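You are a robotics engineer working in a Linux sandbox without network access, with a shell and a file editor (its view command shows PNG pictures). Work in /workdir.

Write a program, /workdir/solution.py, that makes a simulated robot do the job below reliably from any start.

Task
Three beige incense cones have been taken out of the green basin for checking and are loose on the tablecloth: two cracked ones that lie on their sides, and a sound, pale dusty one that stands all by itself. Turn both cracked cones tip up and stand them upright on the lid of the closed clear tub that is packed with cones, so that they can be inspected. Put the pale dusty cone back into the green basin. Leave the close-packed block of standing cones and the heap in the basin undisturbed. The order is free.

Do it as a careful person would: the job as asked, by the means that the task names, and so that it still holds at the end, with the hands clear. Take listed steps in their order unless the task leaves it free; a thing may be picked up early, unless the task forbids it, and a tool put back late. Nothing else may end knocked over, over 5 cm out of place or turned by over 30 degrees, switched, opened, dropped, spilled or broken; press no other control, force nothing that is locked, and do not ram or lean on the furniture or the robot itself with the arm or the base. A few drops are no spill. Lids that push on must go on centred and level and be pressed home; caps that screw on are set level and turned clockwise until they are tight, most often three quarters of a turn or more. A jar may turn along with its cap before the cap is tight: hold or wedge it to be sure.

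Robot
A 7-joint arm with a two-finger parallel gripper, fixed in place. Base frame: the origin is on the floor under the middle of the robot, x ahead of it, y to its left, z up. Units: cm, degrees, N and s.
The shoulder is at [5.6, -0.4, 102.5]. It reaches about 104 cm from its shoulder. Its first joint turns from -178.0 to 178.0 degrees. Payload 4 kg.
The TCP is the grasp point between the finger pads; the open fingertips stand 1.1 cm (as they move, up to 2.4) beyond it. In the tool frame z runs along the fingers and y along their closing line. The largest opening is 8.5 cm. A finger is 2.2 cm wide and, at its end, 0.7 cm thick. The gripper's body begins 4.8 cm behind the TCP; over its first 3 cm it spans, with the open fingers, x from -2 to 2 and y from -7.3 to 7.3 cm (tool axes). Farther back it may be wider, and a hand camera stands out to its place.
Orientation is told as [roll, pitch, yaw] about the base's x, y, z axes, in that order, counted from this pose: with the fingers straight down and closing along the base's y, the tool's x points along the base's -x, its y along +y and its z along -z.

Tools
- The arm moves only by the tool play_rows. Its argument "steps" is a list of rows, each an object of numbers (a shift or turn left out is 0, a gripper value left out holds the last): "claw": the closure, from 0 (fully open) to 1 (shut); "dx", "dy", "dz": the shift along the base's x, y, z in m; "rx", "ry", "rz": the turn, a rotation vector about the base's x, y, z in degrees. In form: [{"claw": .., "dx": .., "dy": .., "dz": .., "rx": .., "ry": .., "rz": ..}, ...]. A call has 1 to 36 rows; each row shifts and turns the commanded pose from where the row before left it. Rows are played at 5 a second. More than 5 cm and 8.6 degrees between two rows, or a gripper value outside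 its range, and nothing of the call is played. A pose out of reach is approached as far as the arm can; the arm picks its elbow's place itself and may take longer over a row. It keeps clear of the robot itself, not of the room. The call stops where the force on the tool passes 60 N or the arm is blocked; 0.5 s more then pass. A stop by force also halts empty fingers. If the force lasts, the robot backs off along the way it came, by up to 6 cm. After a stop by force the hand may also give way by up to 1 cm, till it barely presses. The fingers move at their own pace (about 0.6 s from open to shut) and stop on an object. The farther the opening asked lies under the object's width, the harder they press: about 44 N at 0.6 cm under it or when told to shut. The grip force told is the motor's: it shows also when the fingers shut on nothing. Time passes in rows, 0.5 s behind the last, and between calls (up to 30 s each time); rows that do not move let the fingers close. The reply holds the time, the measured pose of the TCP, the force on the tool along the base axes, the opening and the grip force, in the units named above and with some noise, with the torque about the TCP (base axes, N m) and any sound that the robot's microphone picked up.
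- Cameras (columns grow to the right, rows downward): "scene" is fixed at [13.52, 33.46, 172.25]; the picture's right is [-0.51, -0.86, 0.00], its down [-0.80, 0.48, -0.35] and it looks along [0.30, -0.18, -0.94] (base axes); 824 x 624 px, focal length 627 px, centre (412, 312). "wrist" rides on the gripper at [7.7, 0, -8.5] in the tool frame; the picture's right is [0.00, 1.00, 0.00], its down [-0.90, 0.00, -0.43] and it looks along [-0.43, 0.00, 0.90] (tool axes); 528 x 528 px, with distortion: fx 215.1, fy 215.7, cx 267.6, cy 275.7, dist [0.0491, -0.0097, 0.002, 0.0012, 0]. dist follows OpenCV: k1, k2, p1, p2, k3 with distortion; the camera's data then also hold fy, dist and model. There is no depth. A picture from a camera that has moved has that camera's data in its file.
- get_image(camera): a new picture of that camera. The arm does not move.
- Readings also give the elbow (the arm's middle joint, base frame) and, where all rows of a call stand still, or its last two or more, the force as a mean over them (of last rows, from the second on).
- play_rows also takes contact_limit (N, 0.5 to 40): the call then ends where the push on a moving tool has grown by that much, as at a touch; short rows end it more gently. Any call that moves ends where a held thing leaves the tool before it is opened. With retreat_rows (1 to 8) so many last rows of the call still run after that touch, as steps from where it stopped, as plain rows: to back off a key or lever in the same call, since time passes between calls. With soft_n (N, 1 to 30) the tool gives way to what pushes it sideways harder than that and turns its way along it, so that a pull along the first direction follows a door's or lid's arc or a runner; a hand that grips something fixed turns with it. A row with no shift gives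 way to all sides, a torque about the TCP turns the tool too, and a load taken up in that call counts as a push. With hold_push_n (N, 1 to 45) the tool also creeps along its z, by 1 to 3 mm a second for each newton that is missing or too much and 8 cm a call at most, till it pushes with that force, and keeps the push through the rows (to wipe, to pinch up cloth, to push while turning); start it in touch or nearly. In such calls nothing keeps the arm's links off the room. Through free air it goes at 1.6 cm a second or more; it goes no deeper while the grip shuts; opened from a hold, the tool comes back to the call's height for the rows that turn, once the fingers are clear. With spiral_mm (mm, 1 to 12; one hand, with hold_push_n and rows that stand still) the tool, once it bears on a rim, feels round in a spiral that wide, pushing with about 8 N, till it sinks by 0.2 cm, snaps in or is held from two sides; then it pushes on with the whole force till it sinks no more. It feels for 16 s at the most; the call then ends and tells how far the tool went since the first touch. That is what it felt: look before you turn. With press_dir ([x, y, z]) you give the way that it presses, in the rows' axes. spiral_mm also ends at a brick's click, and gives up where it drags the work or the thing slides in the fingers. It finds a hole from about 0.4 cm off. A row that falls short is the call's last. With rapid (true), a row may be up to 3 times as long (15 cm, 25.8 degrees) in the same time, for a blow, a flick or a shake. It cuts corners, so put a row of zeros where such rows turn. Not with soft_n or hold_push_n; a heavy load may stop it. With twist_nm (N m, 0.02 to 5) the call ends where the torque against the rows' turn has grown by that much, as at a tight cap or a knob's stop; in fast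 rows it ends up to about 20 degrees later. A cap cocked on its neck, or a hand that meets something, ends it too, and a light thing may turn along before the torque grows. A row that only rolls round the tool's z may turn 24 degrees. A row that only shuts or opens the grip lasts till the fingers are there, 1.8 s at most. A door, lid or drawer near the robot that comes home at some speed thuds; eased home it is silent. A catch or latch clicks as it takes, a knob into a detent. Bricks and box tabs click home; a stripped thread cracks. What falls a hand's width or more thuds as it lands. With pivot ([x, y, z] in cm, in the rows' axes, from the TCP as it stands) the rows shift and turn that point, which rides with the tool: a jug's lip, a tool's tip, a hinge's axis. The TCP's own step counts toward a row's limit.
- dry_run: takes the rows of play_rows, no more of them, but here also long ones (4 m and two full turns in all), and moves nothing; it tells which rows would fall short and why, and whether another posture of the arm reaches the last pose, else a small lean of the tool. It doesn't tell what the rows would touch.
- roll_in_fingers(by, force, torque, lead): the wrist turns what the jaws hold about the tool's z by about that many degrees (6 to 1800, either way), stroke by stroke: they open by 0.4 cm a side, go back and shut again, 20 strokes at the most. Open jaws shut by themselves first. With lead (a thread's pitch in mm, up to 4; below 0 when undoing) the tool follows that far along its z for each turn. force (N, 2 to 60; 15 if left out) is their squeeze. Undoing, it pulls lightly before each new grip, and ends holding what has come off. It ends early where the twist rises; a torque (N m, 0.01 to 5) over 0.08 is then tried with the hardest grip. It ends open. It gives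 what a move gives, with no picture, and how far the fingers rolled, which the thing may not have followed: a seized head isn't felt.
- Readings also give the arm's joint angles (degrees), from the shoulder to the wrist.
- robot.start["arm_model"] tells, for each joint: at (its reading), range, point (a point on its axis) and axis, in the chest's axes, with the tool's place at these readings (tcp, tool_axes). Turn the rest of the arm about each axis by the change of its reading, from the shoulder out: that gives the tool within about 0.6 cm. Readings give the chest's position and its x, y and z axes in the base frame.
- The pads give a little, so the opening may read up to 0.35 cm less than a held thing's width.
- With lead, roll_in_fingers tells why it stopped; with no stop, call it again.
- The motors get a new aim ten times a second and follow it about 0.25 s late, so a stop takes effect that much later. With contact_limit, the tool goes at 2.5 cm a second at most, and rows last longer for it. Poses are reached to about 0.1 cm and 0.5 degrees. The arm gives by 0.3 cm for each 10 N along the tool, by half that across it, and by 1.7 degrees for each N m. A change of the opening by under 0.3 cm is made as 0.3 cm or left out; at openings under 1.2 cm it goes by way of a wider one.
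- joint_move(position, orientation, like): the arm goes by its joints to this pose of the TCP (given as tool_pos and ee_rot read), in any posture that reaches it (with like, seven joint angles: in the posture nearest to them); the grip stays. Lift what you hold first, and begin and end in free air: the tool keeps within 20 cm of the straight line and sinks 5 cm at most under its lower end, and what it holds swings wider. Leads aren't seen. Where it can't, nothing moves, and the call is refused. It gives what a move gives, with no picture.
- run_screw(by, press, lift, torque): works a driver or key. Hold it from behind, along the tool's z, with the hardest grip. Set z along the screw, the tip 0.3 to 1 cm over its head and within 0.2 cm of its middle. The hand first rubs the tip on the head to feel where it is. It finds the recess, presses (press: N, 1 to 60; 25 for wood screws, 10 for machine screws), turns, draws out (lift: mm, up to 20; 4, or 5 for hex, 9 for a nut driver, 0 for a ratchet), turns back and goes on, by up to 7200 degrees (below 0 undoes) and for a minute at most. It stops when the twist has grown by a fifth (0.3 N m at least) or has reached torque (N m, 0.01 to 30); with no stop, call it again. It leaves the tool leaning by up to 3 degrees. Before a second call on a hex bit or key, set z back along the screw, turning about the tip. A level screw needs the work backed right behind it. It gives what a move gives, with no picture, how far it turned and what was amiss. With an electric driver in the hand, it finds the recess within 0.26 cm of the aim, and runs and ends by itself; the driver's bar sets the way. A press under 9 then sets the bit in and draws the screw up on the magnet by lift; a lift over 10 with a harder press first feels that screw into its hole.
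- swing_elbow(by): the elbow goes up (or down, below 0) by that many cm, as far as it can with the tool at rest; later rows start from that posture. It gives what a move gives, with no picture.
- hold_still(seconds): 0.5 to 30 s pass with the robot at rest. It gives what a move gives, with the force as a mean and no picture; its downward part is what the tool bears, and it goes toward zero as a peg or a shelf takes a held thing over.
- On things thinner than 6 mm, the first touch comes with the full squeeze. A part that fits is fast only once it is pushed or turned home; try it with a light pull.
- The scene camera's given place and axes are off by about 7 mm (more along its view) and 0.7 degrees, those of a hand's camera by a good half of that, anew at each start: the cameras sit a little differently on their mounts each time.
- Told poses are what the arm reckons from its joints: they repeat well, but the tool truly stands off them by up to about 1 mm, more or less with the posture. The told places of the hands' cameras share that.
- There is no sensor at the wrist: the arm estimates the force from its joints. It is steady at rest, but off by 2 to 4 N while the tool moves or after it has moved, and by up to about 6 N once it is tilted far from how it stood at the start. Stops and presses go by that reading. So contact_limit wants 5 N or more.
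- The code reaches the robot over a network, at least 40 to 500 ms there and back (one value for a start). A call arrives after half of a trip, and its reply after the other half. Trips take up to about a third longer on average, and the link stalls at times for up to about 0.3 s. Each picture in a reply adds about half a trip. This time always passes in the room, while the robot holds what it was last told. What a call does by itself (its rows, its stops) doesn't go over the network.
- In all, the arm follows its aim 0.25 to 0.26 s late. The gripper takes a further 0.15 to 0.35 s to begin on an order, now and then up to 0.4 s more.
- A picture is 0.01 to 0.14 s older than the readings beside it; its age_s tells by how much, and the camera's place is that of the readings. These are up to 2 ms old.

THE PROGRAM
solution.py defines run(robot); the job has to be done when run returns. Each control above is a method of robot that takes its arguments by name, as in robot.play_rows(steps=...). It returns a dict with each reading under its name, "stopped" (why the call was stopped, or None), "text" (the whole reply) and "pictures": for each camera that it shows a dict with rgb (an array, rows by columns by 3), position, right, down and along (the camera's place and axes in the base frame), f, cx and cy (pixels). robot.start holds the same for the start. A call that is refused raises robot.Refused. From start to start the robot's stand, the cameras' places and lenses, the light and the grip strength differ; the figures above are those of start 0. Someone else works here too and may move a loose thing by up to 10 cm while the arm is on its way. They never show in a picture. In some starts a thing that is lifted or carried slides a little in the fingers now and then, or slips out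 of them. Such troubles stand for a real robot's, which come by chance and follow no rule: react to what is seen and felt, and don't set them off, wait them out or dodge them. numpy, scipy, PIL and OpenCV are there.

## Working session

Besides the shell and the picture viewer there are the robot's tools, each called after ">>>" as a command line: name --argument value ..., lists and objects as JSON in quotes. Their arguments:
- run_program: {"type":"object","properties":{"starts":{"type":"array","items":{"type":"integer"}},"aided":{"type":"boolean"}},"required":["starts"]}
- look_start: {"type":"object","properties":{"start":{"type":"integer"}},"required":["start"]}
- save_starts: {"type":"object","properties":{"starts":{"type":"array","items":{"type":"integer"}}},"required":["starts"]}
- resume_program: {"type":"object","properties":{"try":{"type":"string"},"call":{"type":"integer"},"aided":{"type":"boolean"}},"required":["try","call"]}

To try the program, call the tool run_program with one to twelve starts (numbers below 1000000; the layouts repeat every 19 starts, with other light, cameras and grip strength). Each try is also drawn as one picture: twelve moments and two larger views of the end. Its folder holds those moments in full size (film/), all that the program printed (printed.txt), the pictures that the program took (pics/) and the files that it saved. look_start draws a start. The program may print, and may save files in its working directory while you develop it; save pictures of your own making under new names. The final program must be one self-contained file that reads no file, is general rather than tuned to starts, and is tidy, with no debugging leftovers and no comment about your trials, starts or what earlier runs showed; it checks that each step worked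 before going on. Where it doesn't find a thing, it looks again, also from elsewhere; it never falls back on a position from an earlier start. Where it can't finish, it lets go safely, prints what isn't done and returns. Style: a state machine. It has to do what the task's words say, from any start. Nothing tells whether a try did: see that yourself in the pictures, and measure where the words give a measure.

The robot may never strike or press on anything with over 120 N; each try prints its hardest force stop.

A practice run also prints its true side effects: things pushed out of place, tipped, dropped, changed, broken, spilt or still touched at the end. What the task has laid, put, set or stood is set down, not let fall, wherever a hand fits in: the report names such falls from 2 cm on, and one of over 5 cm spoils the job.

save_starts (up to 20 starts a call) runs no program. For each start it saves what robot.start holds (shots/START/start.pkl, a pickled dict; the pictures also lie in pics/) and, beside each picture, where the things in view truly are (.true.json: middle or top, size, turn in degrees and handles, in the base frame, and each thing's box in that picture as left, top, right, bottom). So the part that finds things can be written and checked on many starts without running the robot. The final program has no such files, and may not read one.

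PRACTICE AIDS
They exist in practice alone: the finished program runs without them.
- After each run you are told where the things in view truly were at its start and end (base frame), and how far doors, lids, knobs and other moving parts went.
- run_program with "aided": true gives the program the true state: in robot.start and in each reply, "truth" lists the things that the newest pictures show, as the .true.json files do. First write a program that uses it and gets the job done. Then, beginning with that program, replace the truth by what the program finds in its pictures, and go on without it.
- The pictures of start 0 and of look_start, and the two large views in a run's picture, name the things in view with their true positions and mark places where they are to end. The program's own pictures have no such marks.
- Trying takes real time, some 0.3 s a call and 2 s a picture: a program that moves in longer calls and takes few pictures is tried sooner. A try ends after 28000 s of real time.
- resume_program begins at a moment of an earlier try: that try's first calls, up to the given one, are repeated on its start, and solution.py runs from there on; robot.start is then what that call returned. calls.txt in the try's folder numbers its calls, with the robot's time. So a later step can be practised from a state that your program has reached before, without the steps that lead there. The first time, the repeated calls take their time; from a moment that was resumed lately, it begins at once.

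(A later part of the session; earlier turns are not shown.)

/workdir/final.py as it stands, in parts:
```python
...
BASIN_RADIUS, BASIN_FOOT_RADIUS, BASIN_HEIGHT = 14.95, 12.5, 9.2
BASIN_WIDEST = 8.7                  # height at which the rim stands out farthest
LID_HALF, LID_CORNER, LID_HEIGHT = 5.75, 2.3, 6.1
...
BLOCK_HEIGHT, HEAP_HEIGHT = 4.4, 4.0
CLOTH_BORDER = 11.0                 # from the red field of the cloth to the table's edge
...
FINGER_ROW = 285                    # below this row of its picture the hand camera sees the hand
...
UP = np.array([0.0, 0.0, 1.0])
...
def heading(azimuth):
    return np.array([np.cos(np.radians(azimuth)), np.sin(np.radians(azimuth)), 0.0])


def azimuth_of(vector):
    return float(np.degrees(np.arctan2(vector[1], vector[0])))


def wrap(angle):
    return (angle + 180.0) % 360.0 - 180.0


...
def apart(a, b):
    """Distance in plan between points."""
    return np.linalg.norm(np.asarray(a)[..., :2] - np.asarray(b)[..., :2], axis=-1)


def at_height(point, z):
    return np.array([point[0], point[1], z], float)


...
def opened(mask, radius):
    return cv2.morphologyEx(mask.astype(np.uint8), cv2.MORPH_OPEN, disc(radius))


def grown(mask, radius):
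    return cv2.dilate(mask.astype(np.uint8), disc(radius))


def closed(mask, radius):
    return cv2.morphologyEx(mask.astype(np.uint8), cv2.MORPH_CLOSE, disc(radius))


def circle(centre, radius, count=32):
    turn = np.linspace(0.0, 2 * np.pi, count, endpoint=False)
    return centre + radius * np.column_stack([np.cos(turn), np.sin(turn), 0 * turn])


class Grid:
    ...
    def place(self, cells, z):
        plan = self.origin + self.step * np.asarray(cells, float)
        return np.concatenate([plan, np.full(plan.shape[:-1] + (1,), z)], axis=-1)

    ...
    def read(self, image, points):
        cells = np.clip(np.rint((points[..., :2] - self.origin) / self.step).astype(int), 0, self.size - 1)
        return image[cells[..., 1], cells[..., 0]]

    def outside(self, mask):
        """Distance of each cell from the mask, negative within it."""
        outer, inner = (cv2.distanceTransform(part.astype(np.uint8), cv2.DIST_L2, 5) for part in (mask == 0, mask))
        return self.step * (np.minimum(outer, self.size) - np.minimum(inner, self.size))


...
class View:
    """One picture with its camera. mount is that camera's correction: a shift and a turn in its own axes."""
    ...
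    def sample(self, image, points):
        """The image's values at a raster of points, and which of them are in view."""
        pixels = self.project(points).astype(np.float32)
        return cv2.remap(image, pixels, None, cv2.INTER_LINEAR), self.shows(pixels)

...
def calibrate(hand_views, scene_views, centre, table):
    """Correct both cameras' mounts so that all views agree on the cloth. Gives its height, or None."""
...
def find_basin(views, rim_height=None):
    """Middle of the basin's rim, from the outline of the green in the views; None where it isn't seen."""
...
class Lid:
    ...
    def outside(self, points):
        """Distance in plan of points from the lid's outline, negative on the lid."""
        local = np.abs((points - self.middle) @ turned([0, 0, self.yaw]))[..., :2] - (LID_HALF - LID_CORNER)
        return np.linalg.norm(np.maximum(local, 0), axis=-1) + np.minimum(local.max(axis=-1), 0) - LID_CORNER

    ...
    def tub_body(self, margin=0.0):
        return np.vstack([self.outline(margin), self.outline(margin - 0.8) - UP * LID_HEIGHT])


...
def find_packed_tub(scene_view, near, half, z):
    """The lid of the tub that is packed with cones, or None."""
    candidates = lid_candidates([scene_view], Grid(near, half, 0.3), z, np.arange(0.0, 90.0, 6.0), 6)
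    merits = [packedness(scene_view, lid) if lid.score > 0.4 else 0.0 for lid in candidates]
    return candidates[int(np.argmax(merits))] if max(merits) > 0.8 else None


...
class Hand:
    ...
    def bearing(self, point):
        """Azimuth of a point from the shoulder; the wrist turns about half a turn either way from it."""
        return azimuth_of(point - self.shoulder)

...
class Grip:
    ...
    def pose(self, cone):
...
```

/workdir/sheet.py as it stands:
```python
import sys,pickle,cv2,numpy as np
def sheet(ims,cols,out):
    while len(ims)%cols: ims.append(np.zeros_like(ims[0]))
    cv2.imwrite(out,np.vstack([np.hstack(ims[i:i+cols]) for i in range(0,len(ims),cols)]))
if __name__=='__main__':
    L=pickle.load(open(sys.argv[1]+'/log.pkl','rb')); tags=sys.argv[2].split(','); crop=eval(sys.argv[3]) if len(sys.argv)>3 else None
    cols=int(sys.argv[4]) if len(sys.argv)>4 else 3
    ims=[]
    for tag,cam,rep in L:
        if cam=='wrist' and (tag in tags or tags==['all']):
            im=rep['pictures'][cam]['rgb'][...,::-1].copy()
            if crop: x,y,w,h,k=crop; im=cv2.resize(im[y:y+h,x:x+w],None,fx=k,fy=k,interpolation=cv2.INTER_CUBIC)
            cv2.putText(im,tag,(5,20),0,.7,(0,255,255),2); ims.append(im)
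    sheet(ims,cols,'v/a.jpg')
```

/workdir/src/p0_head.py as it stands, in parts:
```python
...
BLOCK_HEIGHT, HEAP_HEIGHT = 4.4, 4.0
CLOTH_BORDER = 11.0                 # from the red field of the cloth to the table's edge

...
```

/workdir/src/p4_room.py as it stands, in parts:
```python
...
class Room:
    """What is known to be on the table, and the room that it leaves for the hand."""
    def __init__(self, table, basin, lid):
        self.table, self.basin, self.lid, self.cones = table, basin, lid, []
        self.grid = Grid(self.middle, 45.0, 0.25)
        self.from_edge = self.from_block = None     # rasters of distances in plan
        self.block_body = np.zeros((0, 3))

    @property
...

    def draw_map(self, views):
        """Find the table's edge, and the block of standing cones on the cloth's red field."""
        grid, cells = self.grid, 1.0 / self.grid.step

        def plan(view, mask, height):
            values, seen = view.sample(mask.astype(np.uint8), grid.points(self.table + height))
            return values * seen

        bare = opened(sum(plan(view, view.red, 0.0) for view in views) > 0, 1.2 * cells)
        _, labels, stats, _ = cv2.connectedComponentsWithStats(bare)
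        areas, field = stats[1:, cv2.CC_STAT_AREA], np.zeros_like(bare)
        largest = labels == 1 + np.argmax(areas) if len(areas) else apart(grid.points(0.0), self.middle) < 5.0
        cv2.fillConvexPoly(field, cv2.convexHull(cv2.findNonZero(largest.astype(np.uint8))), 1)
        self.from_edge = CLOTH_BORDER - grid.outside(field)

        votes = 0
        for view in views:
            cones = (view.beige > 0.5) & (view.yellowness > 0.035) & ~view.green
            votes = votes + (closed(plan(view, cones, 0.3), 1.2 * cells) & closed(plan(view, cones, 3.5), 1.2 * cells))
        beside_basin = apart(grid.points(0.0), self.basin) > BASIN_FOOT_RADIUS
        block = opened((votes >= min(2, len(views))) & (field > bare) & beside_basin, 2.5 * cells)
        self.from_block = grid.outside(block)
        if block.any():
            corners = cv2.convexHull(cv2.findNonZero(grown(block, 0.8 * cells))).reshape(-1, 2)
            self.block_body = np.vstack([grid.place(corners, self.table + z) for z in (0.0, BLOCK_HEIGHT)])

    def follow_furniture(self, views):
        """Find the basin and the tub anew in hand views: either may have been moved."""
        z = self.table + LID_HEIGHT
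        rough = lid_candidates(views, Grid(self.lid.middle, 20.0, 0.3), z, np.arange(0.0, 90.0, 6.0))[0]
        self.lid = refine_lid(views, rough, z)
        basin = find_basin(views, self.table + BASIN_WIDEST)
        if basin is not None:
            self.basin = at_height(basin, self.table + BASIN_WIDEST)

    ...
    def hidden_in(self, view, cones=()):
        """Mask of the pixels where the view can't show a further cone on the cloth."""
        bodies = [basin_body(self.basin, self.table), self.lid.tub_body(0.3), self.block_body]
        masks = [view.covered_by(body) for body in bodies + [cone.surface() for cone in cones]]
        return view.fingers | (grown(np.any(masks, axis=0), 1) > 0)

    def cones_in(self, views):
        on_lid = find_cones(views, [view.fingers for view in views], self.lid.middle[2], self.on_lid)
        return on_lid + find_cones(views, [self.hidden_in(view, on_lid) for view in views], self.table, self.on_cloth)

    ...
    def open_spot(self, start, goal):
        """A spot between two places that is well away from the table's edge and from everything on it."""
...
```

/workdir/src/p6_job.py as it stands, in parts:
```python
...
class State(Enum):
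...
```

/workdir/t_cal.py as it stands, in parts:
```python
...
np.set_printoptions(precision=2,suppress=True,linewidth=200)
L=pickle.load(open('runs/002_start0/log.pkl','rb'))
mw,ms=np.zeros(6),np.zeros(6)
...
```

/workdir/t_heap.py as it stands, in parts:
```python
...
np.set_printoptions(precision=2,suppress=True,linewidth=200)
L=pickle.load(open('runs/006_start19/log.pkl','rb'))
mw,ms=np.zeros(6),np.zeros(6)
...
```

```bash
        return self.hand.view()

    def go_home(self, turn):
        """Hold the open hand high over the work, in the posture from which the wrist turns farthest."""
        hand, place = self.hand, self.room.middle + UP * 24.0
        home = Pose(place, hand.bearing(place) + turn, 0.0)
        if self.mapped:
            self.travel(replace(home, azimuth=hand.pose.azimuth) if abs(hand.joints[2]) > 35.0 else home)
        if hand.gap < FULL_GAP - 0.5:
            hand.set_gap(FULL_GAP)
        if not self.mapped or abs(hand.joints[2]) > 35.0:
            hand.take_posture(home)

    def take_stock(self, cones):
        """Note the cones that were found, and tell the dusty one from the cracked ones."""
        cracked = [cone.middle for cone in self.room.cones if not cone.dusty]
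        cones = sorted(cones, key=lambda cone: cone.misfit)[:3]

        def pallor(cone):
            known = any(np.linalg.norm(cone.middle - place) < 1.0 for place in cracked)
            others = [other.yellowness for other in cones if other is not cone] or [0.05]
            return 1.0 - cone.yellowness / np.mean(others) + 0.25 * cone.standing - 0.6 * known

        loose = [cone for cone in cones if cone.floor == self.room.table]
        palest = max(loose, key=pallor, default=None)
        for cone in cones:
            cone.dusty = cone is palest and (pallor(cone) > 0.15 if len(cones) < 3 else True)
            cone.dusty &= len(cones) == 3 or not self.in_basin
        self.in_basin &= len(cones) < 3
        self.room.cones = cones

    def aim_holds(self):
        """Look at the target from where the hand is and refine its place; False if it isn't there any more."""
        view, before = self.hand.view(), self.target
        patch = Patch(view, before.middle, view.fingers)
        cone = fit_resting([patch], before, sure_of_size=True) if patch.share_seen(before) > 0.5 else None
        if cone is None or not cone.credible or apart(cone.middle, before.middle) > 0.8:
            return False
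        swing = 0.0 if cone.standing else wrap(cone.azimuth - before.azimuth)
        self.target, self.grip = cone, replace(self.grip, azimuth=self.grip.azimuth + swing)
        return abs(swing) < 20.0

    def standing_pose(self, held, azimuth, spot):
        """The pose in which the held cone rests on a spot, as upright as the hand can hold it there."""
        tilt = -np.degrees(np.arctan2(held.axis[0], -held.axis[2]))
        pose = Pose(np.zeros(3), azimuth, float(np.clip(tilt, -86.0, 30.0)))
        cone = held.out_of(pose)
        return replace(pose, place=spot - at_height(cone.base, cone.surface()[:, 2].min()))

    def berths(self, held):
        """Azimuths of the hand and spots on the lid that leave room for the cones there, the best first."""
        room = self.room
        for (aside, back), turn in product(((2.4, 1.6), (-2.4, 1.6), (-3.0, 2.4), (3.0, 2.4), (0.0, 3.0), (0.0, -1.5)),
                                           (52.0, 62.0, 42.0, 75.0, 25.0)):
            azimuth = self.hand.bearing(room.lid.middle) + turn
            across = heading(azimuth - 90.0)
            spot = room.lid.middle + across * np.sign(across @ room.along) * aside - heading(azimuth) * back
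            pose = self.standing_pose(held, azimuth, spot)
            if (all(apart(spot, cone.middle) > 3.8 for cone in room.cones if cone.floor > room.table)
                    and room.clearance([pose.raised(0.8), pose.raised(1.5).backed(4.0)], hand_balls(3.6)) > 0.4):
                yield azimuth, spot

    # ---- the states

    def find(self):
        view = self.scene_views[-1]
        basin = find_basin([view])
        if basin is not None:
            table = basin[2] - BASIN_WIDEST
            lid = find_packed_tub(view, basin, 65.0, table + LID_HEIGHT)
            if lid is not None:
                self.room = Room(table, basin, lid)
                return State.SURVEY
        if not self.vantages:
            return State.FINISH
        self.hand.move(self.vantages.pop(0), step=4.0)
        self.scene_views.append(self.hand.view("scene"))
        return State.FIND

    def survey(self):
        room, views = self.room, []
        self.rounds += 1
        self.go_home(self.SURVEY_VIEWS[0][1])
        for index, (shift, turn, tilt) in enumerate(self.SURVEY_VIEWS):
            views.append(self.view_of(room.middle + room.along * (shift - 2.0 * (self.rounds - 1)), turn, tilt, 28.0))
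            if index in (0, len(self.SURVEY_VIEWS) - 1):
                self.scene_views.append(self.hand.view("scene"))
        table = calibrate(views, self.scene_views, room.middle, room.table)
        if table is None:
            return State.SURVEY if self.rounds < 3 else State.FINISH
        room.table = table
        room.follow_furniture(views)
        room.draw_map(views + self.scene_views)
        self.take_stock(room.cones_in(views))
        return State.LOOK if self.missing > 0 else State.CHOOSE

    def look(self):
        room = self.room
        self.rounds += 1
        self.go_home(self.LOOK_VIEWS[0][1])
        views = [self.view_of(room.middle + room.along * shift, turn, tilt) for shift, turn, tilt in self.LOOK_VIEWS]
        basin = room.basin
        room.follow_furniture(views)
        if apart(basin, room.basin) > 1.2:
            self.hollow = None
        self.take_stock(room.cones_in(views))
        return State.SEARCH if self.missing > 0 else State.CHOOSE

    def search(self):
        room, scene = self.room, self.hand.view("scene")
        hints = [place for place, _ in beige_spots(scene, room.hidden_in(scene, room.cones), room.table + 1.0)
                 if room.on_cloth(place)]
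        inward = np.cross(UP, room.along) * np.sign(np.cross(UP, room.along) @ (room.middle - self.hand.shoulder))
        around = [room.middle + room.along * shift + inward * depth
                  for shift, depth in ((0.0, 0.0), (0.0, 11.0), (-11.0, 8.0), (13.0, 14.0), (22.0, 6.0))]
        for aim in hints[:3] + around:
            ways = ((-50.0, 12.0), (30.0, 0.0), (110.0, 12.0))
            views = [self.view_of(at_height(aim, room.table), turn, tilt, 26.0) for turn, tilt in ways]
            found = room.cones_in(views)
            kept = [cone for cone in room.cones if all(apart(cone.middle, new.middle) > 1.5 for new in found)]
            self.take_stock([replace(cone) for cone in kept] + found)
            if self.missing <= 0:
                break
        return State.CHOOSE

    def choose(self):
        room, hand = self.room, self.hand
        waiting = [cone for cone in room.cones if not any(cone is other for other in self.stood)]
        if not waiting or self.rounds >= MAX_ROUNDS:
            return State.FINISH
        if self.hollow is None and any(cone.dusty for cone in waiting):
            return State.SCAN_HEAP
        everything, options = room.cones, []
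        for cone in sorted(waiting, key=lambda cone: (not cone.dusty, -cone.floor, apart(cone.middle, room.lid.middle))):
            room.cones = [other for other in everything if other is not cone]
            for grip in grips_for(cone, hand.bearing(cone.middle)):
                way = [grip.pose(cone).raised(0.6).backed(by) for by in (0.0, 2.0, HOVER, 2 * HOVER)]
                if room.clearance(way, hand_balls(grip.gap)) > 0.35:
                    options.append((cone, grip))
        room.cones = everything
        for cone, grip in sorted(options, key=lambda option: not option[1].serves)[:24]:
            if hand.reaches([grip.pose(cone).backed(2 * HOVER), grip.pose(cone)]):
                self.target, self.grip = cone, grip
                return State.APPROACH
        print("No cone that is left can be taken without touching something else.")
        return State.FINISH

    def scan_heap(self):
        room = self.room
        near = at_height(room.basin + room.along * 4.5, room.table + HEAP_HEIGHT)
        turn = wrap(self.hand.pose.azimuth - self.hand.bearing(near)).clip(-60.0, 60.0)
        views = [self.view_of(aim, turn, 0.0, 21.0) for aim in circle(near, 4.0, 3)]
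        self.hollow = hollow_in_heap(views, near, room.table)
        return State.CHOOSE

    def approach(self):
        hand, chosen = self.hand, self.target
        hand.set_gap(self.grip.gap)
        self.travel(self.grip.pose(chosen).backed(HOVER))
        if not self.aim_holds():
            print("The cone isn't where it was; looking again.")
            return State.LOOK
        hand.move(self.grip.pose(self.target).backed(HOVER - 1.5))
        met = hand.move(self.grip.pose(self.target).raised(0.0 if chosen.standing else 0.8), step=0.5, touch=8.0)
        if met or not self.aim_holds():
            print("The way down to the cone isn't as it was; looking again.")
            hand.move(hand.pose.backed(HOVER))
            return State.LOOK
        self.room.cones = [cone for cone in self.room.cones if cone is not chosen]
        return State.GRASP

    def grasp(self):
        hand, pose = self.hand, self.grip.pose(self.target)
        if not self.target.standing:
            hand.move(replace(pose, place=at_height(pose.place, hand.pose.place[2] - 0.2)))
            if hand.lower_onto(pose, 0.8):
                if hand.pose.place[2] > pose.place[2] + 0.4:
                    hand.move(hand.pose.backed(HOVER))
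                    return State.LOOK
                pose = replace(pose, place=at_height(pose.place, hand.pose.place[2] + 0.18))
        hand.move(pose)
        hand.set_gap(0.0)
        if hand.gap < 0.6:
            print("The fingers shut on nothing; looking again.")
            hand.set_gap(self.grip.gap)
            hand.move(hand.pose.backed(HOVER))
            return State.LOOK
        held = self.target.into(hand.pose)
        if abs(held.axis[1]) < 0.6:
            held = replace(held, base=held.base * [1.0, 0.0, 1.0], axis=unit(held.axis * [1.0, 0.0, 1.0]))
        hand.held = held
        hand.move(hand.pose.backed(1.5 if abs(pose.tilt) < 10.0 else HOVER), step=0.5)
        if not self.grip.serves:
            return State.LAY_ASIDE
        return State.PUT_BACK if held.dusty else State.TURN_UP

    def put_back(self):
        hand, room = self.hand, self.room
        rim = room.basin + unit(at_height(hand.pose.place - room.basin, 0.0)) * BASIN_RADIUS
        self.travel(replace(hand.pose, place=at_height(room.open_spot(hand.pose.place, rim), hand.pose.place[2])))
        load = hand.pose.carry(hand_balls(hand.gap, hand.held))
        reach = at_height(hand.held.out_of(hand.pose).middle, np.min(load[:, 2] - load[:, 3])) - hand.pose.place
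        pose = replace(hand.pose, place=self.hollow + UP * 0.2 - reach)
        self.travel(pose.raised(2.0))
        hand.move(pose, step=0.15, touch=5.0)
        hand.let_go(1.2)
        self.in_basin = True
        hand.move(hand.pose.backed(6.0), step=1.0)
        return State.LOOK

    def turn_up(self):
        hand, room = self.hand, self.room
        for self.azimuth, self.spot in self.berths(hand.held):
            pose = self.standing_pose(hand.held, self.azimuth, self.spot)
            over_cloth = hand.pose.place
            if self.target.floor == room.table:
                over_cloth = at_height(room.open_spot(hand.pose.place, room.lid.middle), hand.pose.place[2])
            halfway = Pose(over_cloth, self.azimuth, hand.pose.tilt)
            if hand.reaches([halfway, pose.raised(3.0), pose, pose.backed(4.0).raised(1.0)]):
                self.travel(halfway)
                self.travel(pose.raised(1.6))
                return State.STAND
        return State.LAY_ASIDE

    def stand(self):
        hand = self.hand
        seen = fit_held(hand.view(), hand.held, hand.pose)
        if seen.misfit < 0.3:
            hand.held = seen
        pose = self.standing_pose(hand.held, self.azimuth, self.spot)
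        if angle_between(hand.held.out_of(pose).axis, UP) > MAX_LEAN:
            print("The cone has turned in the fingers; taking it anew.")
            return State.LAY_ASIDE
        hand.move(pose.raised(1.0), step=0.5)
        if not hand.lower_onto(pose, 1.0):
            print("The cone didn't meet the lid; laying it aside.")
            hand.move(hand.pose.raised(3.0), step=1.0)
            return State.LAY_ASIDE
        hand.let_go(1.5)
        self.room.cones.append(replace(Cone.resting(self.spot, None, self.spot[2]), yellowness=self.target.yellowness))
        hand.move(hand.pose.backed(4.5).raised(0.8), step=1.0)
        hand.move(hand.pose.raised(8.0))
        return State.LOOK

    def lay_aside(self):
        hand, room = self.hand, self.room
        pose = Pose(np.zeros(3), hand.pose.azimuth, self.grip.tilt)
        load = pose.carry(hand_balls(hand.gap, hand.held))
        spot = room.open_spot(room.middle, room.middle)
        pose = replace(pose, place=spot - at_height(hand.held.out_of(pose).middle, np.min(load[:, 2] - load[:, 3])))
        self.travel(pose.raised(1.5))
        hand.lower_onto(pose, 0.6)
        hand.move(hand.pose.raised(0.15))
        hand.let_go(1.4)
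        hand.move(hand.pose.backed(HOVER), step=1.0)
        return State.LOOK

    def recover(self):
        self.hand.move(self.hand.pose.backed(2.0).raised(2.0), step=1.0)
        if self.hand.held is not None:
            return State.LAY_ASIDE
        return State.LOOK if self.mapped else State.FIND

    def finish(self):
        hand = self.hand
        try:
            if hand.held is not None:
                hand.move(hand.pose.raised(-14.0), step=0.4, touch=5.0)
                hand.let_go(1.5)
            if self.mapped and hand.pose.place[2] < self.room.table + 16.0:
                hand.move(hand.pose.backed(HOVER).raised(8.0))
        except (Dropped, Hindered, self.robot.Refused):
            print("The hand couldn't be taken clear.")
        undone = []
        if not self.in_basin:
            undone.append("the dusty cone isn't in the basin")
        standing = len(self.stood) if self.mapped else 0
        if standing < 2:
            undone.append(f"only {standing} of the two cracked cones stand on the lid")
        print("Not done: " + "; ".join(undone) + "." if undone else
              "Done: both cracked cones stand on the lid, and the dusty one is in the basin.")
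        return None


def run(robot):
    Job(robot).run()
EOF
cat > dev/trace.py <<'EOF'


# ================================================================ development only
import pickle, time, traceback
np.set_printoptions(precision=2, suppress=True, linewidth=200)
NAMES = ('cracked cone', 'dusty cone', 'tub lid', 'basin')
def brief(c):
    return f"{'D' if c.dusty else 'c'}{c.middle} az={None if c.standing else round(c.azimuth)} R={c.radius:.2f} L={c.length:.2f} mis={c.misfit:.2f} y={c.yellowness:.3f}"
class Proxy:
    def __init__(s, r): s.r = r; s.start = r.start; s.Refused = r.Refused; s.log = [('start', 'start', {}, r.start)]; s.tag = ''; s.seen = {}
    def __getattr__(s, name):
        def call(**kw):
            try: rep = getattr(s.r, name)(**kw)
            except s.Refused as e:
                s.log.append((s.tag, name, kw, {'refused': str(e)})); print('   REFUSED', name, e); raise
            s.log.append((s.tag, name, kw, rep)); n = len(s.log) - 1
            if name == 'get_image':
                t = [f"{t['name'][0]}{t['centre']}t{t['tilt']}" for t in rep.get('truth', []) if t['name'] in NAMES]
                print(f'  {n} pic', kw['camera'], ' '.join(t))
            elif name == 'dry_run': print(f'  {n} dry', rep['text'][:150].replace('\n', ' '))
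            else: print(f'  {n}', name[:4], len(kw.get('steps', [])), rep['clock'], rep['tool_pos'], rep['ee_rot'], 'F', rep['force'], 'gap', rep['finger_gap'], np.round(rep['joint angles']).astype(int).tolist(), (rep['stopped'] or '')[:70])
            return rep
        return call
_fit_held = fit_held
def fit_held(view, held, pose):
    c = _fit_held(view, held, pose); w = c.out_of(pose)
    print('   held was', held.base, held.axis, 'now', c.base, c.axis, f'mis={c.misfit:.2f} world', w.middle, 'lean', round(angle_between(w.axis, UP), 1)); return c
def run(robot):
    proxy = Proxy(robot); job = Job(proxy)
    def traced(name):
        method = getattr(job, name)
        def go():
            proxy.tag = name; print('==', name); t0 = time.process_time()
            state = method()
            if name in ('survey', 'look', 'search'):
                r = job.room; print('   table', round(r.table, 2), 'basin', r.basin, 'lid', r.lid.middle, r.lid.yaw, round(r.lid.score, 2), 'cpu', round(time.process_time() - t0, 1), *(job.hand.mounts.values() if name == 'survey' else []))
                for c in r.cones: print('    ', brief(c))
            if name in ('choose', 'approach') and job.target is not None: print('    ', brief(job.target), job.grip)
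            if name == 'scan_heap': print('    hollow', job.hollow)
            return state
        setattr(job, name, go)
    for s in State: traced(s.name.lower())
    try: job.run()
    except Exception: traceback.print_exc(); print(traceback.format_exc())
    finally:
        if not getattr(robot, 'fake', False): pickle.dump(proxy.log, open('log.pkl', 'wb'))
EOF
cat > build.sh <<'EOF'
#!/bin/bash
cd /workdir
cat src/p[0-9]_*.py > final.py
if [ "$1" = dev ]; then cat final.py dev/trace.py > solution.py; else cp final.py solution.py; fi
python3 -c "import ast;ast.parse(open('/workdir/solution.py').read())" && wc -l solution.py
EOF
chmod +x build.sh && ./build.sh dev
cat > t_map.py <<'EOF'
import pickle,time,sys
exec(open('final.py').read())
np.set_printoptions(precision=2,suppress=True,linewidth=200)
ims=[]
for n in range(0,24):
    s=pickle.load(open(f'shots/{n}/start.pkl','rb'))
    v=View(s['pictures']['scene'],np.zeros(6),False)
    b=find_basin([v],76+BASIN_WIDEST); lid=find_packed_tub(v,b,65,76+LID_HEIGHT)
    if lid is None: print(n,'no lid'); continue
    r=Room(76.,at_height(b,84.7),lid); r.draw_map([v])
    im=v.sample(v.rgb[...,::-1].copy(),r.grid.points(78.))[0]
    im[np.abs(r.from_edge)<.2]=(0,255,255); im[np.abs(r.from_block)<.3]=(255,255,0)
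    for a,g in ((r.middle,lid.middle),(r.middle-r.along*8,r.middle-r.along*14),(r.middle,r.middle)):
        p=r.open_spot(a,g); cv2.circle(im,tuple(((p[:2]-r.grid.origin)/r.grid.step).astype(int).tolist()),4,(0,255,0),-1)
    cv2.putText(im,str(n),(5,20),0,.7,(0,255,255),2); ims.append(im)
from sheet import sheet
sheet(ims,5,'v/a.jpg')
EOF
python3 t_map.py
```

```text
1327 solution.py
8 no lidTraceback (most recent call last):
  File "/workdir/t_map.py", line 8, in <module>
    b=find_basin([v],76+BASIN_WIDEST); lid=find_packed_tub(v,b,65,76+LID_HEIGHT)
                                           ~~~~~~~~~~~~~~~^^^^^^^^^^^^^^^^^^^^^^
  File "<string>", line 435, in find_packed_tub
  File "<string>", line 113, in __init__
TypeError: 'NoneType' object is not subscriptable
```

View /workdir/v/a.jpg

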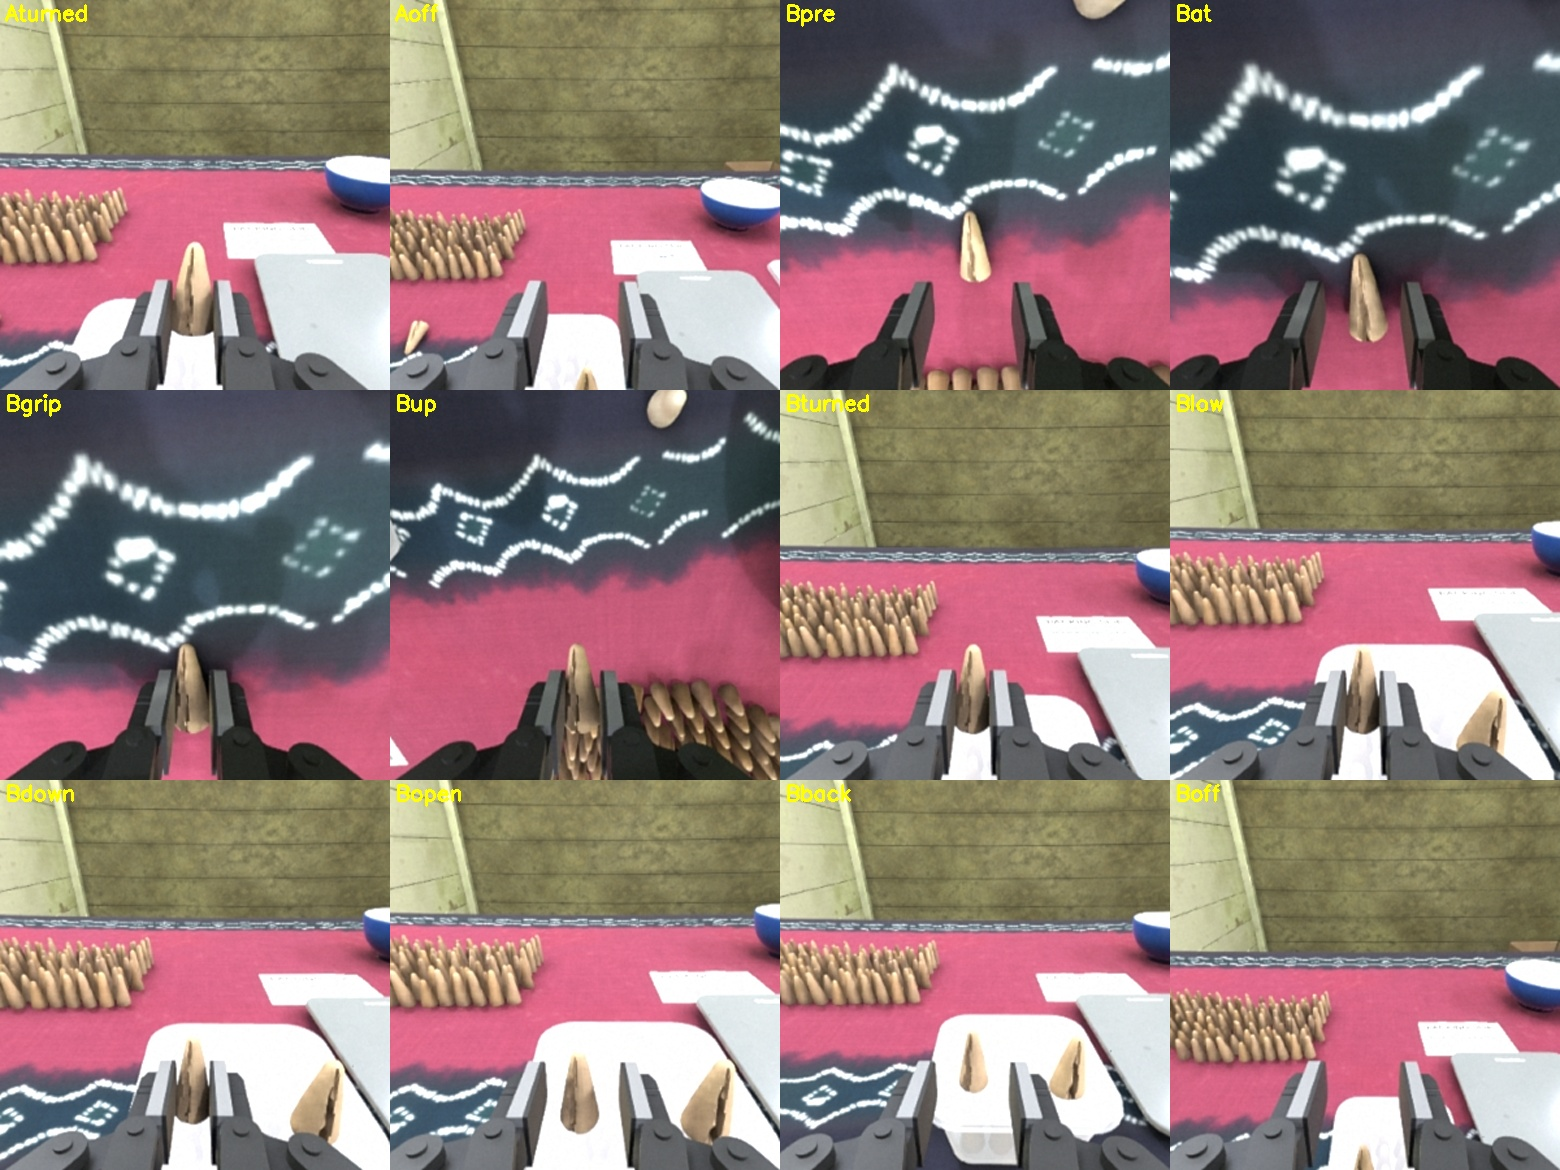

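```bash
cd /workdir && wc -l src/* && sed -i 's/b=find_basin(\[v\],76+BASIN_WIDEST);/b=find_basin([v]); print(n,b);/' t_map.py && python3 t_map.py
```

```text
  158 src/p0_head.py
  174 src/p1_view.py
  111 src/p2_things.py
  196 src/p3_cones.py
  114 src/p4_room.py
  157 src/p5_hand.py
  371 src/p6_job.py
 1281 total
0 [33.37 36.06 83.51]
1 [34.78 42.76 86.26]
2 [35.9  38.44 85.66]
3 [30.24 40.26 84.57]
4 [34.21 35.06 85.91]
5 [34.14 42.18 83.76]
6 [36.83 38.66 84.  ]
7 [29.8  38.86 84.02]
8 [34.73 34.79 83.68]
8 no lid
9 [34.6  42.55 83.95]
10 [36.11 38.88 83.8 ]
11 [30.17 39.93 84.51]
12 [33.33 35.63 84.52]
13 [34.1  41.42 83.83]
14 [36.63 38.58 84.33]
15 [30.22 38.25 85.69]
16 [36.5  37.35 84.48]
17 [30.31 38.81 84.91]
18 [30.92 37.49 84.08]
19 [33.03 36.67 84.47]
20 [33.27 42.98 84.39]
21 [36.71 38.5  87.23]
22 [30.74 40.09 84.86]
23 [34.54 34.9  84.5 ]
```

View /workdir/v/a.jpg

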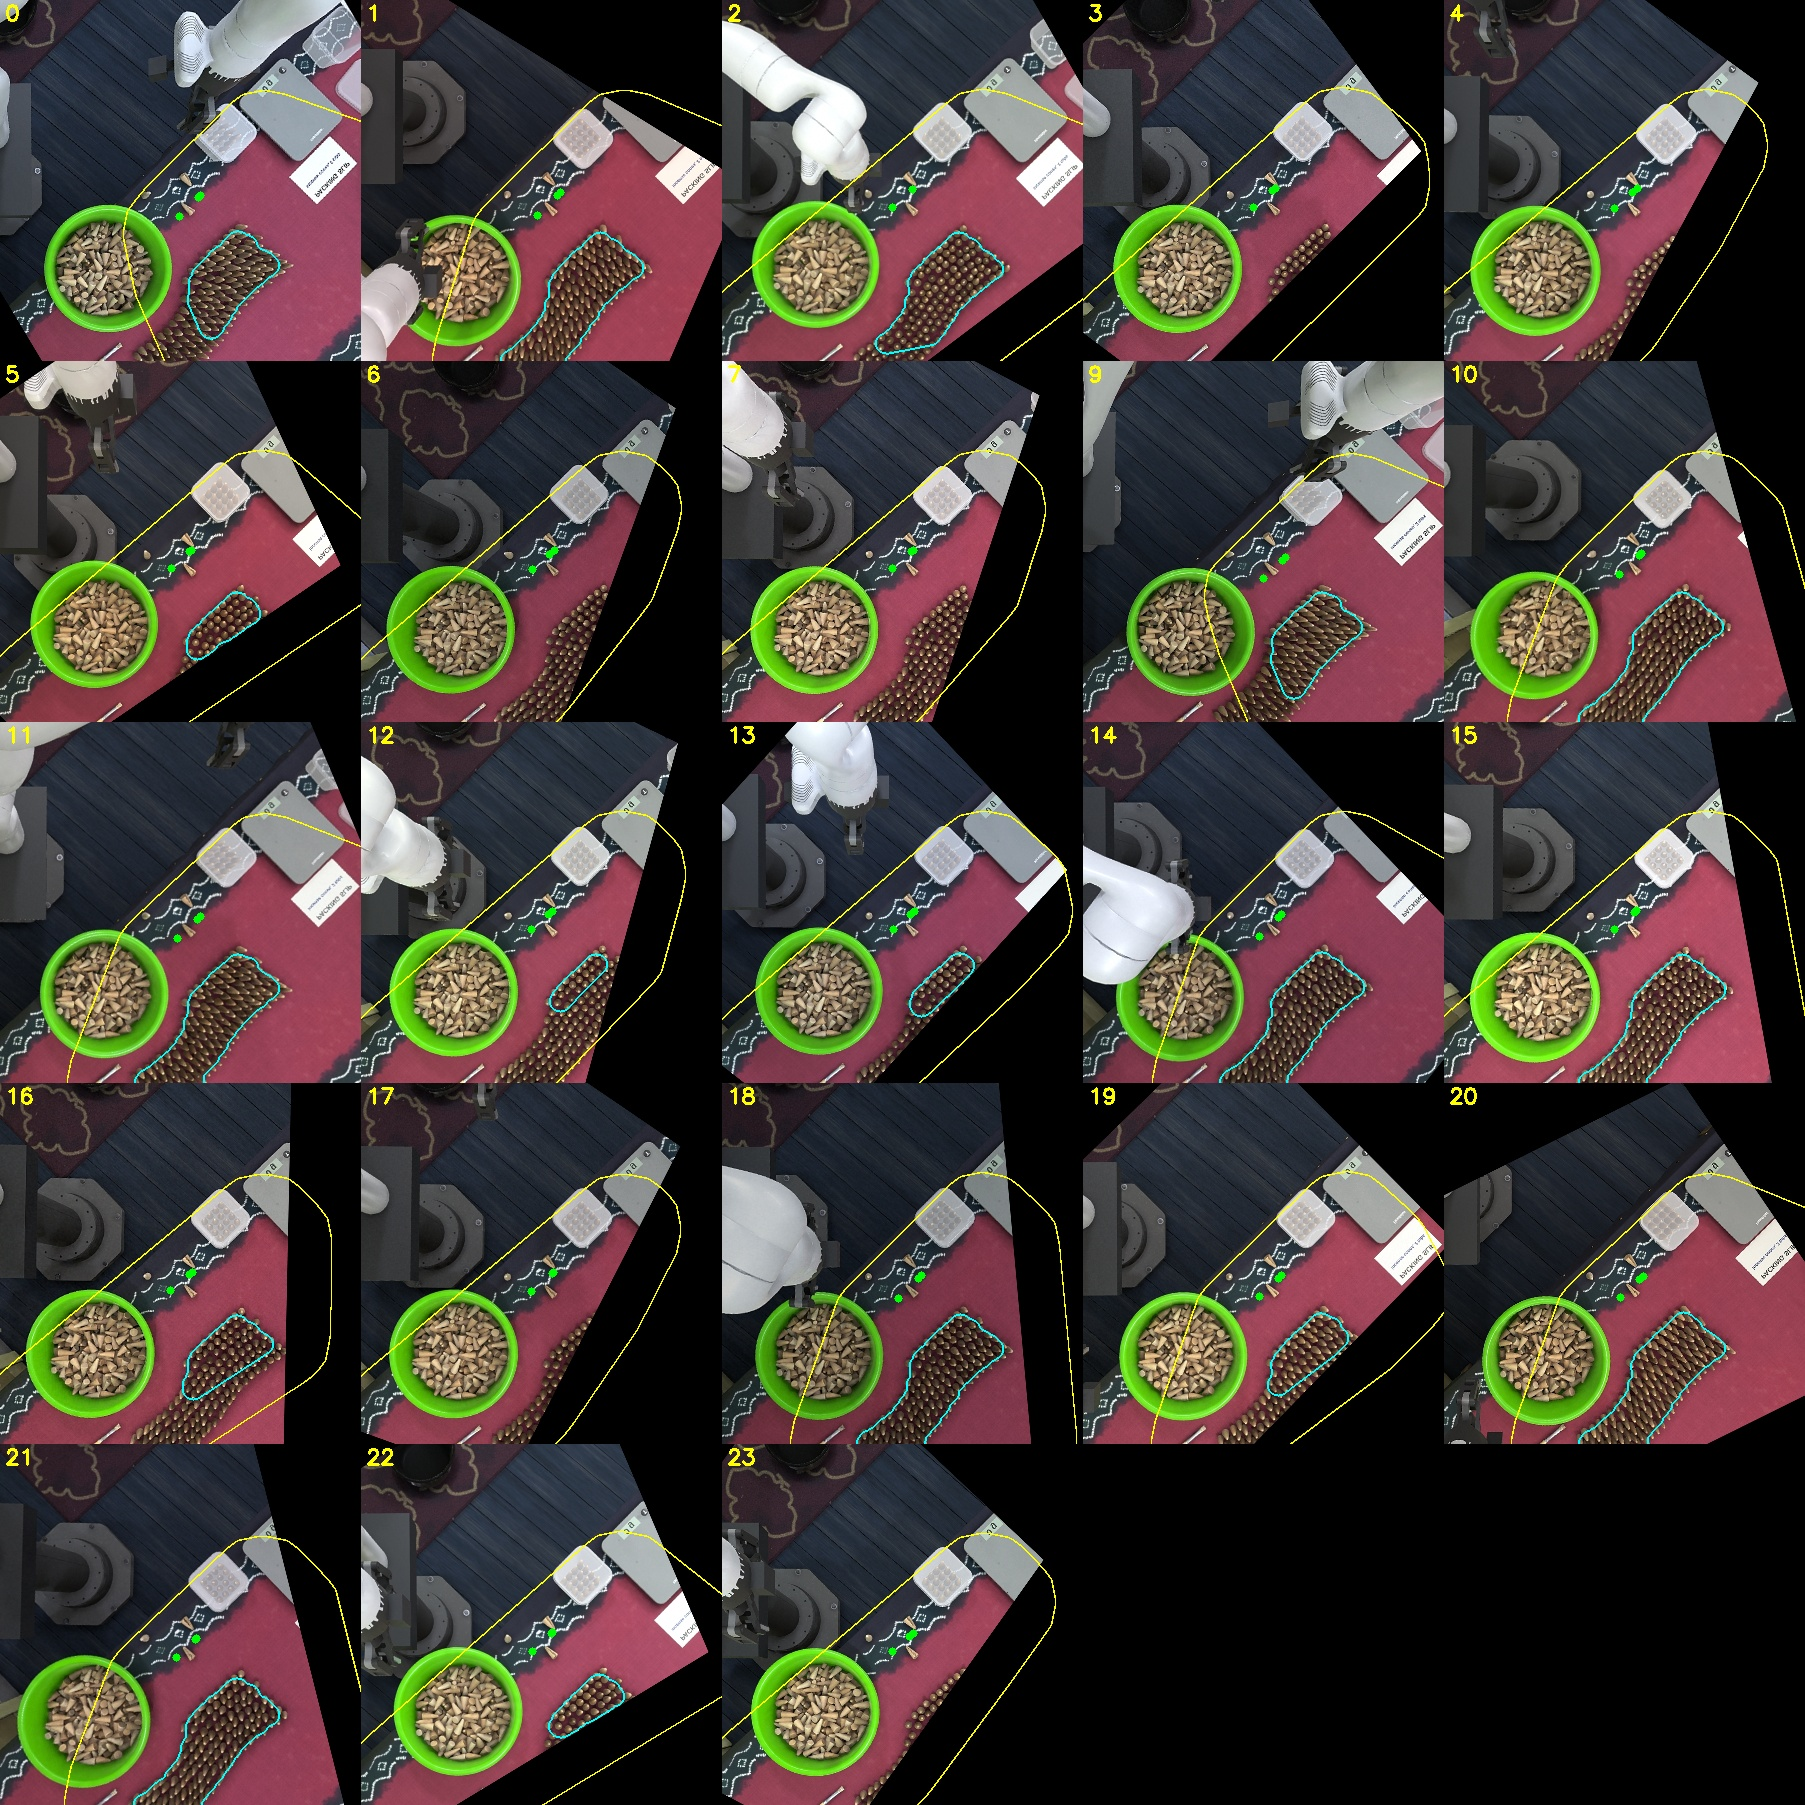

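```bash
cd /workdir && python3 - <<'EOF'
p='src/p4_room.py'; s=open(p).read()
a=s.index("    def draw_map"); b=s.index("    def follow_furniture")
s=s[:a]+'''    def draw_map(self, views):
        """Find the table's edge, and the block of standing cones on the cloth's red field. False if that fails."""
        grid, cells = self.grid, 1.0 / self.grid.step
        points = grid.points(self.table)

        def in_any(masks, height):
            return np.any([np.logical_and(*view.sample(mask.astype(np.uint8), points + UP * height))
                           for view, mask in zip(views, masks)], axis=0)

        bare = opened(in_any([view.red for view in views], 0.0), 1.2 * cells)
        field = (points - self.middle)[(bare > 0) & (apart(points, self.middle) < 24.0)]
        if len(field) < 100 * cells ** 2:
            return False
        ways = [heading(azimuth_of(field.mean(axis=0)) + turn) for turn in np.arange(-50.0, 50.0, 1.0)]
        self.inward = max(ways, key=lambda way: np.percentile(field @ way, 0.5))
        self.from_edge = (points - self.middle) @ self.inward - np.percentile(field @ self.inward, 0.5) + CLOTH_BORDER

        covered = (bare == 0) & (self.from_edge > CLOTH_BORDER + 2.0) & (apart(points, self.basin) > BASIN_RADIUS)
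        beige = in_any([(view.beige > 0.5) & (view.yellowness > 0.035) for view in views], BLOCK_HEIGHT / 2)
        core = opened(covered & (closed(beige, 1.5 * cells) > 0), 2.2 * cells)
        block = grown(core, 1.5 * cells) & covered
        self.from_block = grid.outside(block)
        for outline in cv2.findContours(block, cv2.RETR_EXTERNAL, cv2.CHAIN_APPROX_SIMPLE)[0]:
            corners = grid.place(cv2.convexHull(outline).reshape(-1, 2), self.table)
            self.block_bodies.append(np.vstack([corners, corners + UP * BLOCK_HEIGHT]))
        return True

'''+s[b:]
s=s.replace("        self.block_body = np.zeros((0, 3))\n","        self.inward = None                          # the direction away from the table's edge\n        self.block_bodies = []\n")
s=s.replace("self.lid.tub_body(0.3), self.block_body]","self.lid.tub_body(0.3)] + self.block_bodies")
open(p,'w').write(s)
p='src/p6_job.py'; s=open(p).read()
s=s.replace('''        if table is None:
            return State.SURVEY if self.rounds < 3 else State.FINISH
        room.table = table
        room.follow_furniture(views)
        room.draw_map(views + self.scene_views)
''','''        if table is not None:
            room.table = table
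            room.follow_furniture(views)
        if table is None or not room.draw_map(views + self.scene_views):
            return State.SURVEY if self.rounds < 3 else State.FINISH
''')
s=s.replace('''        inward = np.cross(UP, room.along) * np.sign(np.cross(UP, room.along) @ (room.middle - self.hand.shoulder))
''','').replace("+ inward * depth","+ room.inward * depth")
s=s.replace("turn = wrap(self.hand.pose.azimuth - self.hand.bearing(near)).clip(-60.0, 60.0)","turn = np.clip(self.hand.pose.azimuth - self.hand.bearing(near), -60.0, 60.0)")
open(p,'w').write(s)
EOF
./build.sh dev; cat > t_map2.py <<'EOF'
import pickle,time,sys
exec(open('final.py').read())
np.set_printoptions(precision=2,suppress=True,linewidth=200)
ims=[]
def draw(r,v,n):
    im=v.sample(v.rgb[...,::-1].copy(),r.grid.points(77.))[0]
    im[np.abs(r.from_edge)<.2]=(0,255,255); im[np.abs(r.from_block)<.3]=(255,255,0)
    for a,g in ((r.middle,r.lid.middle),(r.middle-r.along*8,r.middle-r.along*14),(r.middle,r.middle)):
        p=r.open_spot(a,g); cv2.circle(im,tuple(((p[:2]-r.grid.origin)/r.grid.step).astype(int).tolist()),4,(0,255,0),-1)
    cv2.putText(im,str(n),(5,20),0,.7,(0,255,255),2); ims.append(im)
for run,n in (('002_start0',0),('006_start19',19)):
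    L=pickle.load(open(f'runs/{run}/log.pkl','rb')); mw,ms=np.zeros(6),np.zeros(6)
    V={(t,c):View(r['pictures'][c],mw if c=='wrist' else ms,c=='wrist') for t,c,r in L}
    hv=[V[t,'wrist'] for t in('s0','s1','s2','s3')]
    sv=[View(pickle.load(open(f'shots/{n}/start.pkl','rb'))['pictures']['scene'],ms,False)]+[v for (t,c),v in V.items() if c=='scene'][:2]
    b=find_basin(sv[:1]); z=b[2]-BASIN_WIDEST; lid=find_packed_tub(sv[0],b,65,z+LID_HEIGHT); r=Room(z,b,lid)
    r.table=calibrate(hv,sv,r.middle,z); r.follow_furniture(hv); print(r.table,mw,ms,r.basin,r.lid); r.draw_map(hv+sv); draw(r,sv[0],n)
    for v in hv: v.fingers[FINGER_ROW+20:]=True
    t0=time.time()
    for c in r.cones_in(hv): print(c.middle,c.azimuth,round(c.radius,2),round(c.length,2),round(c.misfit,3),round(c.yellowness,3))
    print(time.time()-t0)
for n in (1,3,4,6,7,9,12,21):
    s=pickle.load(open(f'shots/{n}/start.pkl','rb'))
    v=View(s['pictures']['scene'],np.zeros(6),False)
    b=find_basin([v]); lid=find_packed_tub(v,b,65,76+LID_HEIGHT)
    r=Room(76.,at_height(b,84.7),lid); r.draw_map([v]); draw(r,v,n)
from sheet import sheet
sheet(ims,5,'v/a.jpg')
EOF
python3 t_map2.py
```

```text
1328 solution.py
76.11074944800222 [ 0.32  0.25  0.29 -0.22 -0.22 -0.02] [ 0.33 -0.53 -0.37  0.31 -0.1  -0.26] [33.89 35.24 84.81] Lid(middle=array([63.32,  3.23, 82.21]), yaw=45.0, score=0.14449848234653473)
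[45.16 17.07 77.98] None 0.88 3.74 0.047 0.04
[55.92 20.37 76.7 ] -133.83931707787156 0.93 3.76 0.039 0.059
[55.92 13.41 76.77] 45.69248506375561 1.09 3.76 0.046 0.054
1.9123272895812988
75.96539898768482 [ 0.08 -0.29 -0.55 -0.02  0.03  0.1 ] [ 0.29  0.26  0.28  0.05  0.79 -0.24] [33.79 34.96 84.67] Lid(middle=array([63.33,  3.24, 82.07]), yaw=45.0, score=0.27695849537849426)
[45.27 17.06 77.91] None 0.9 3.89 0.055 0.042
[55.99 20.34 76.57] -133.51672192515682 0.95 3.76 0.046 0.056
[55.99 13.41 76.63] 46.14437808745086 1.1 3.81 0.05 0.055
2.431821823120117
```

View /workdir/v/a.jpg

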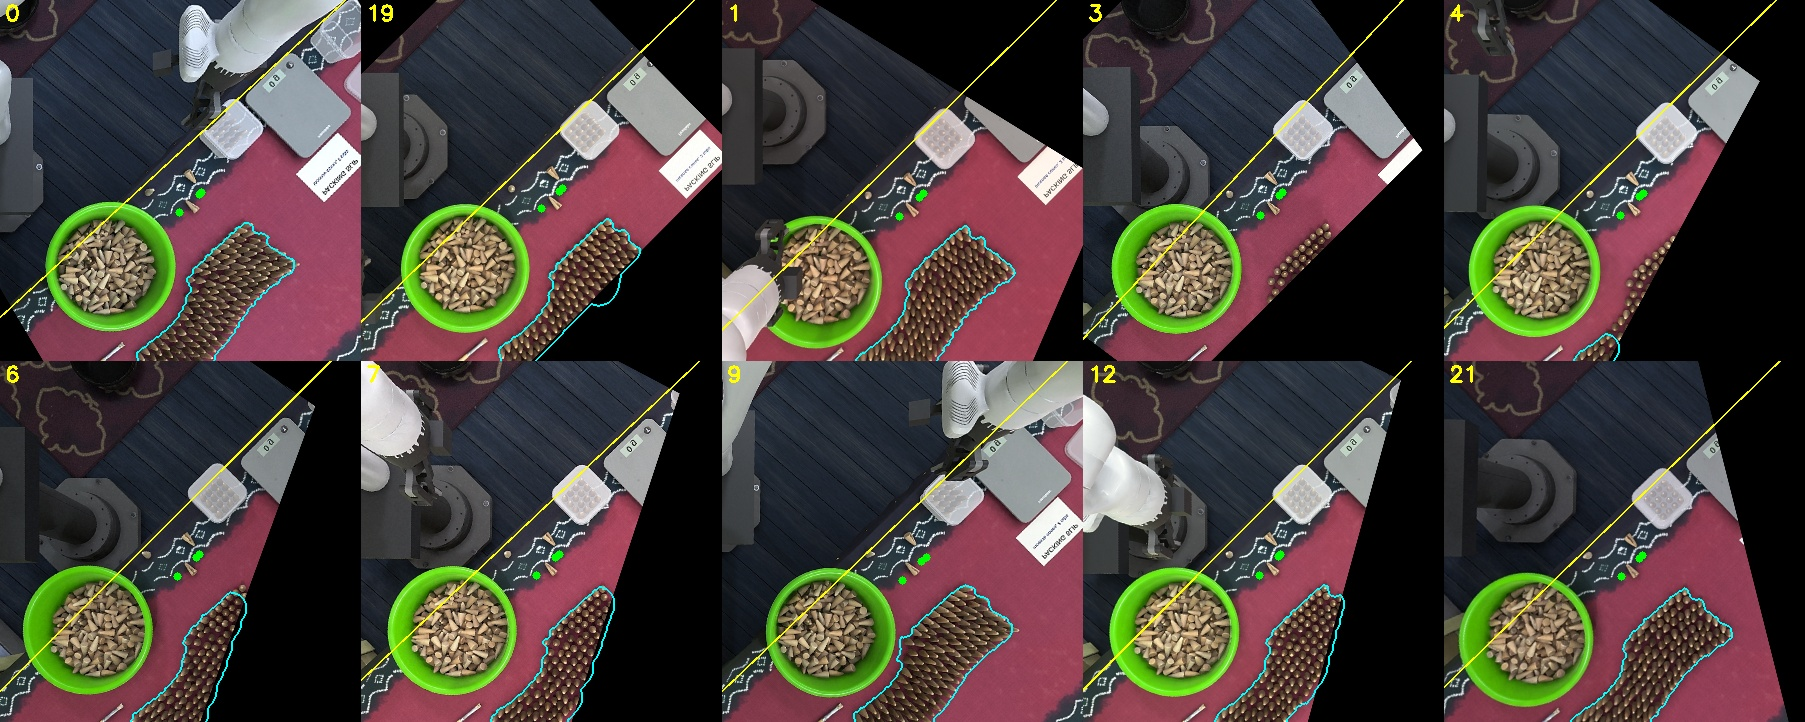

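```bash
cd /workdir && sed -i 's/^CLOTH_BORDER = 11.0 /CLOTH_BORDER = 12.0 /' src/p0_head.py && ./build.sh dev
```

```text
1328 solution.py
```

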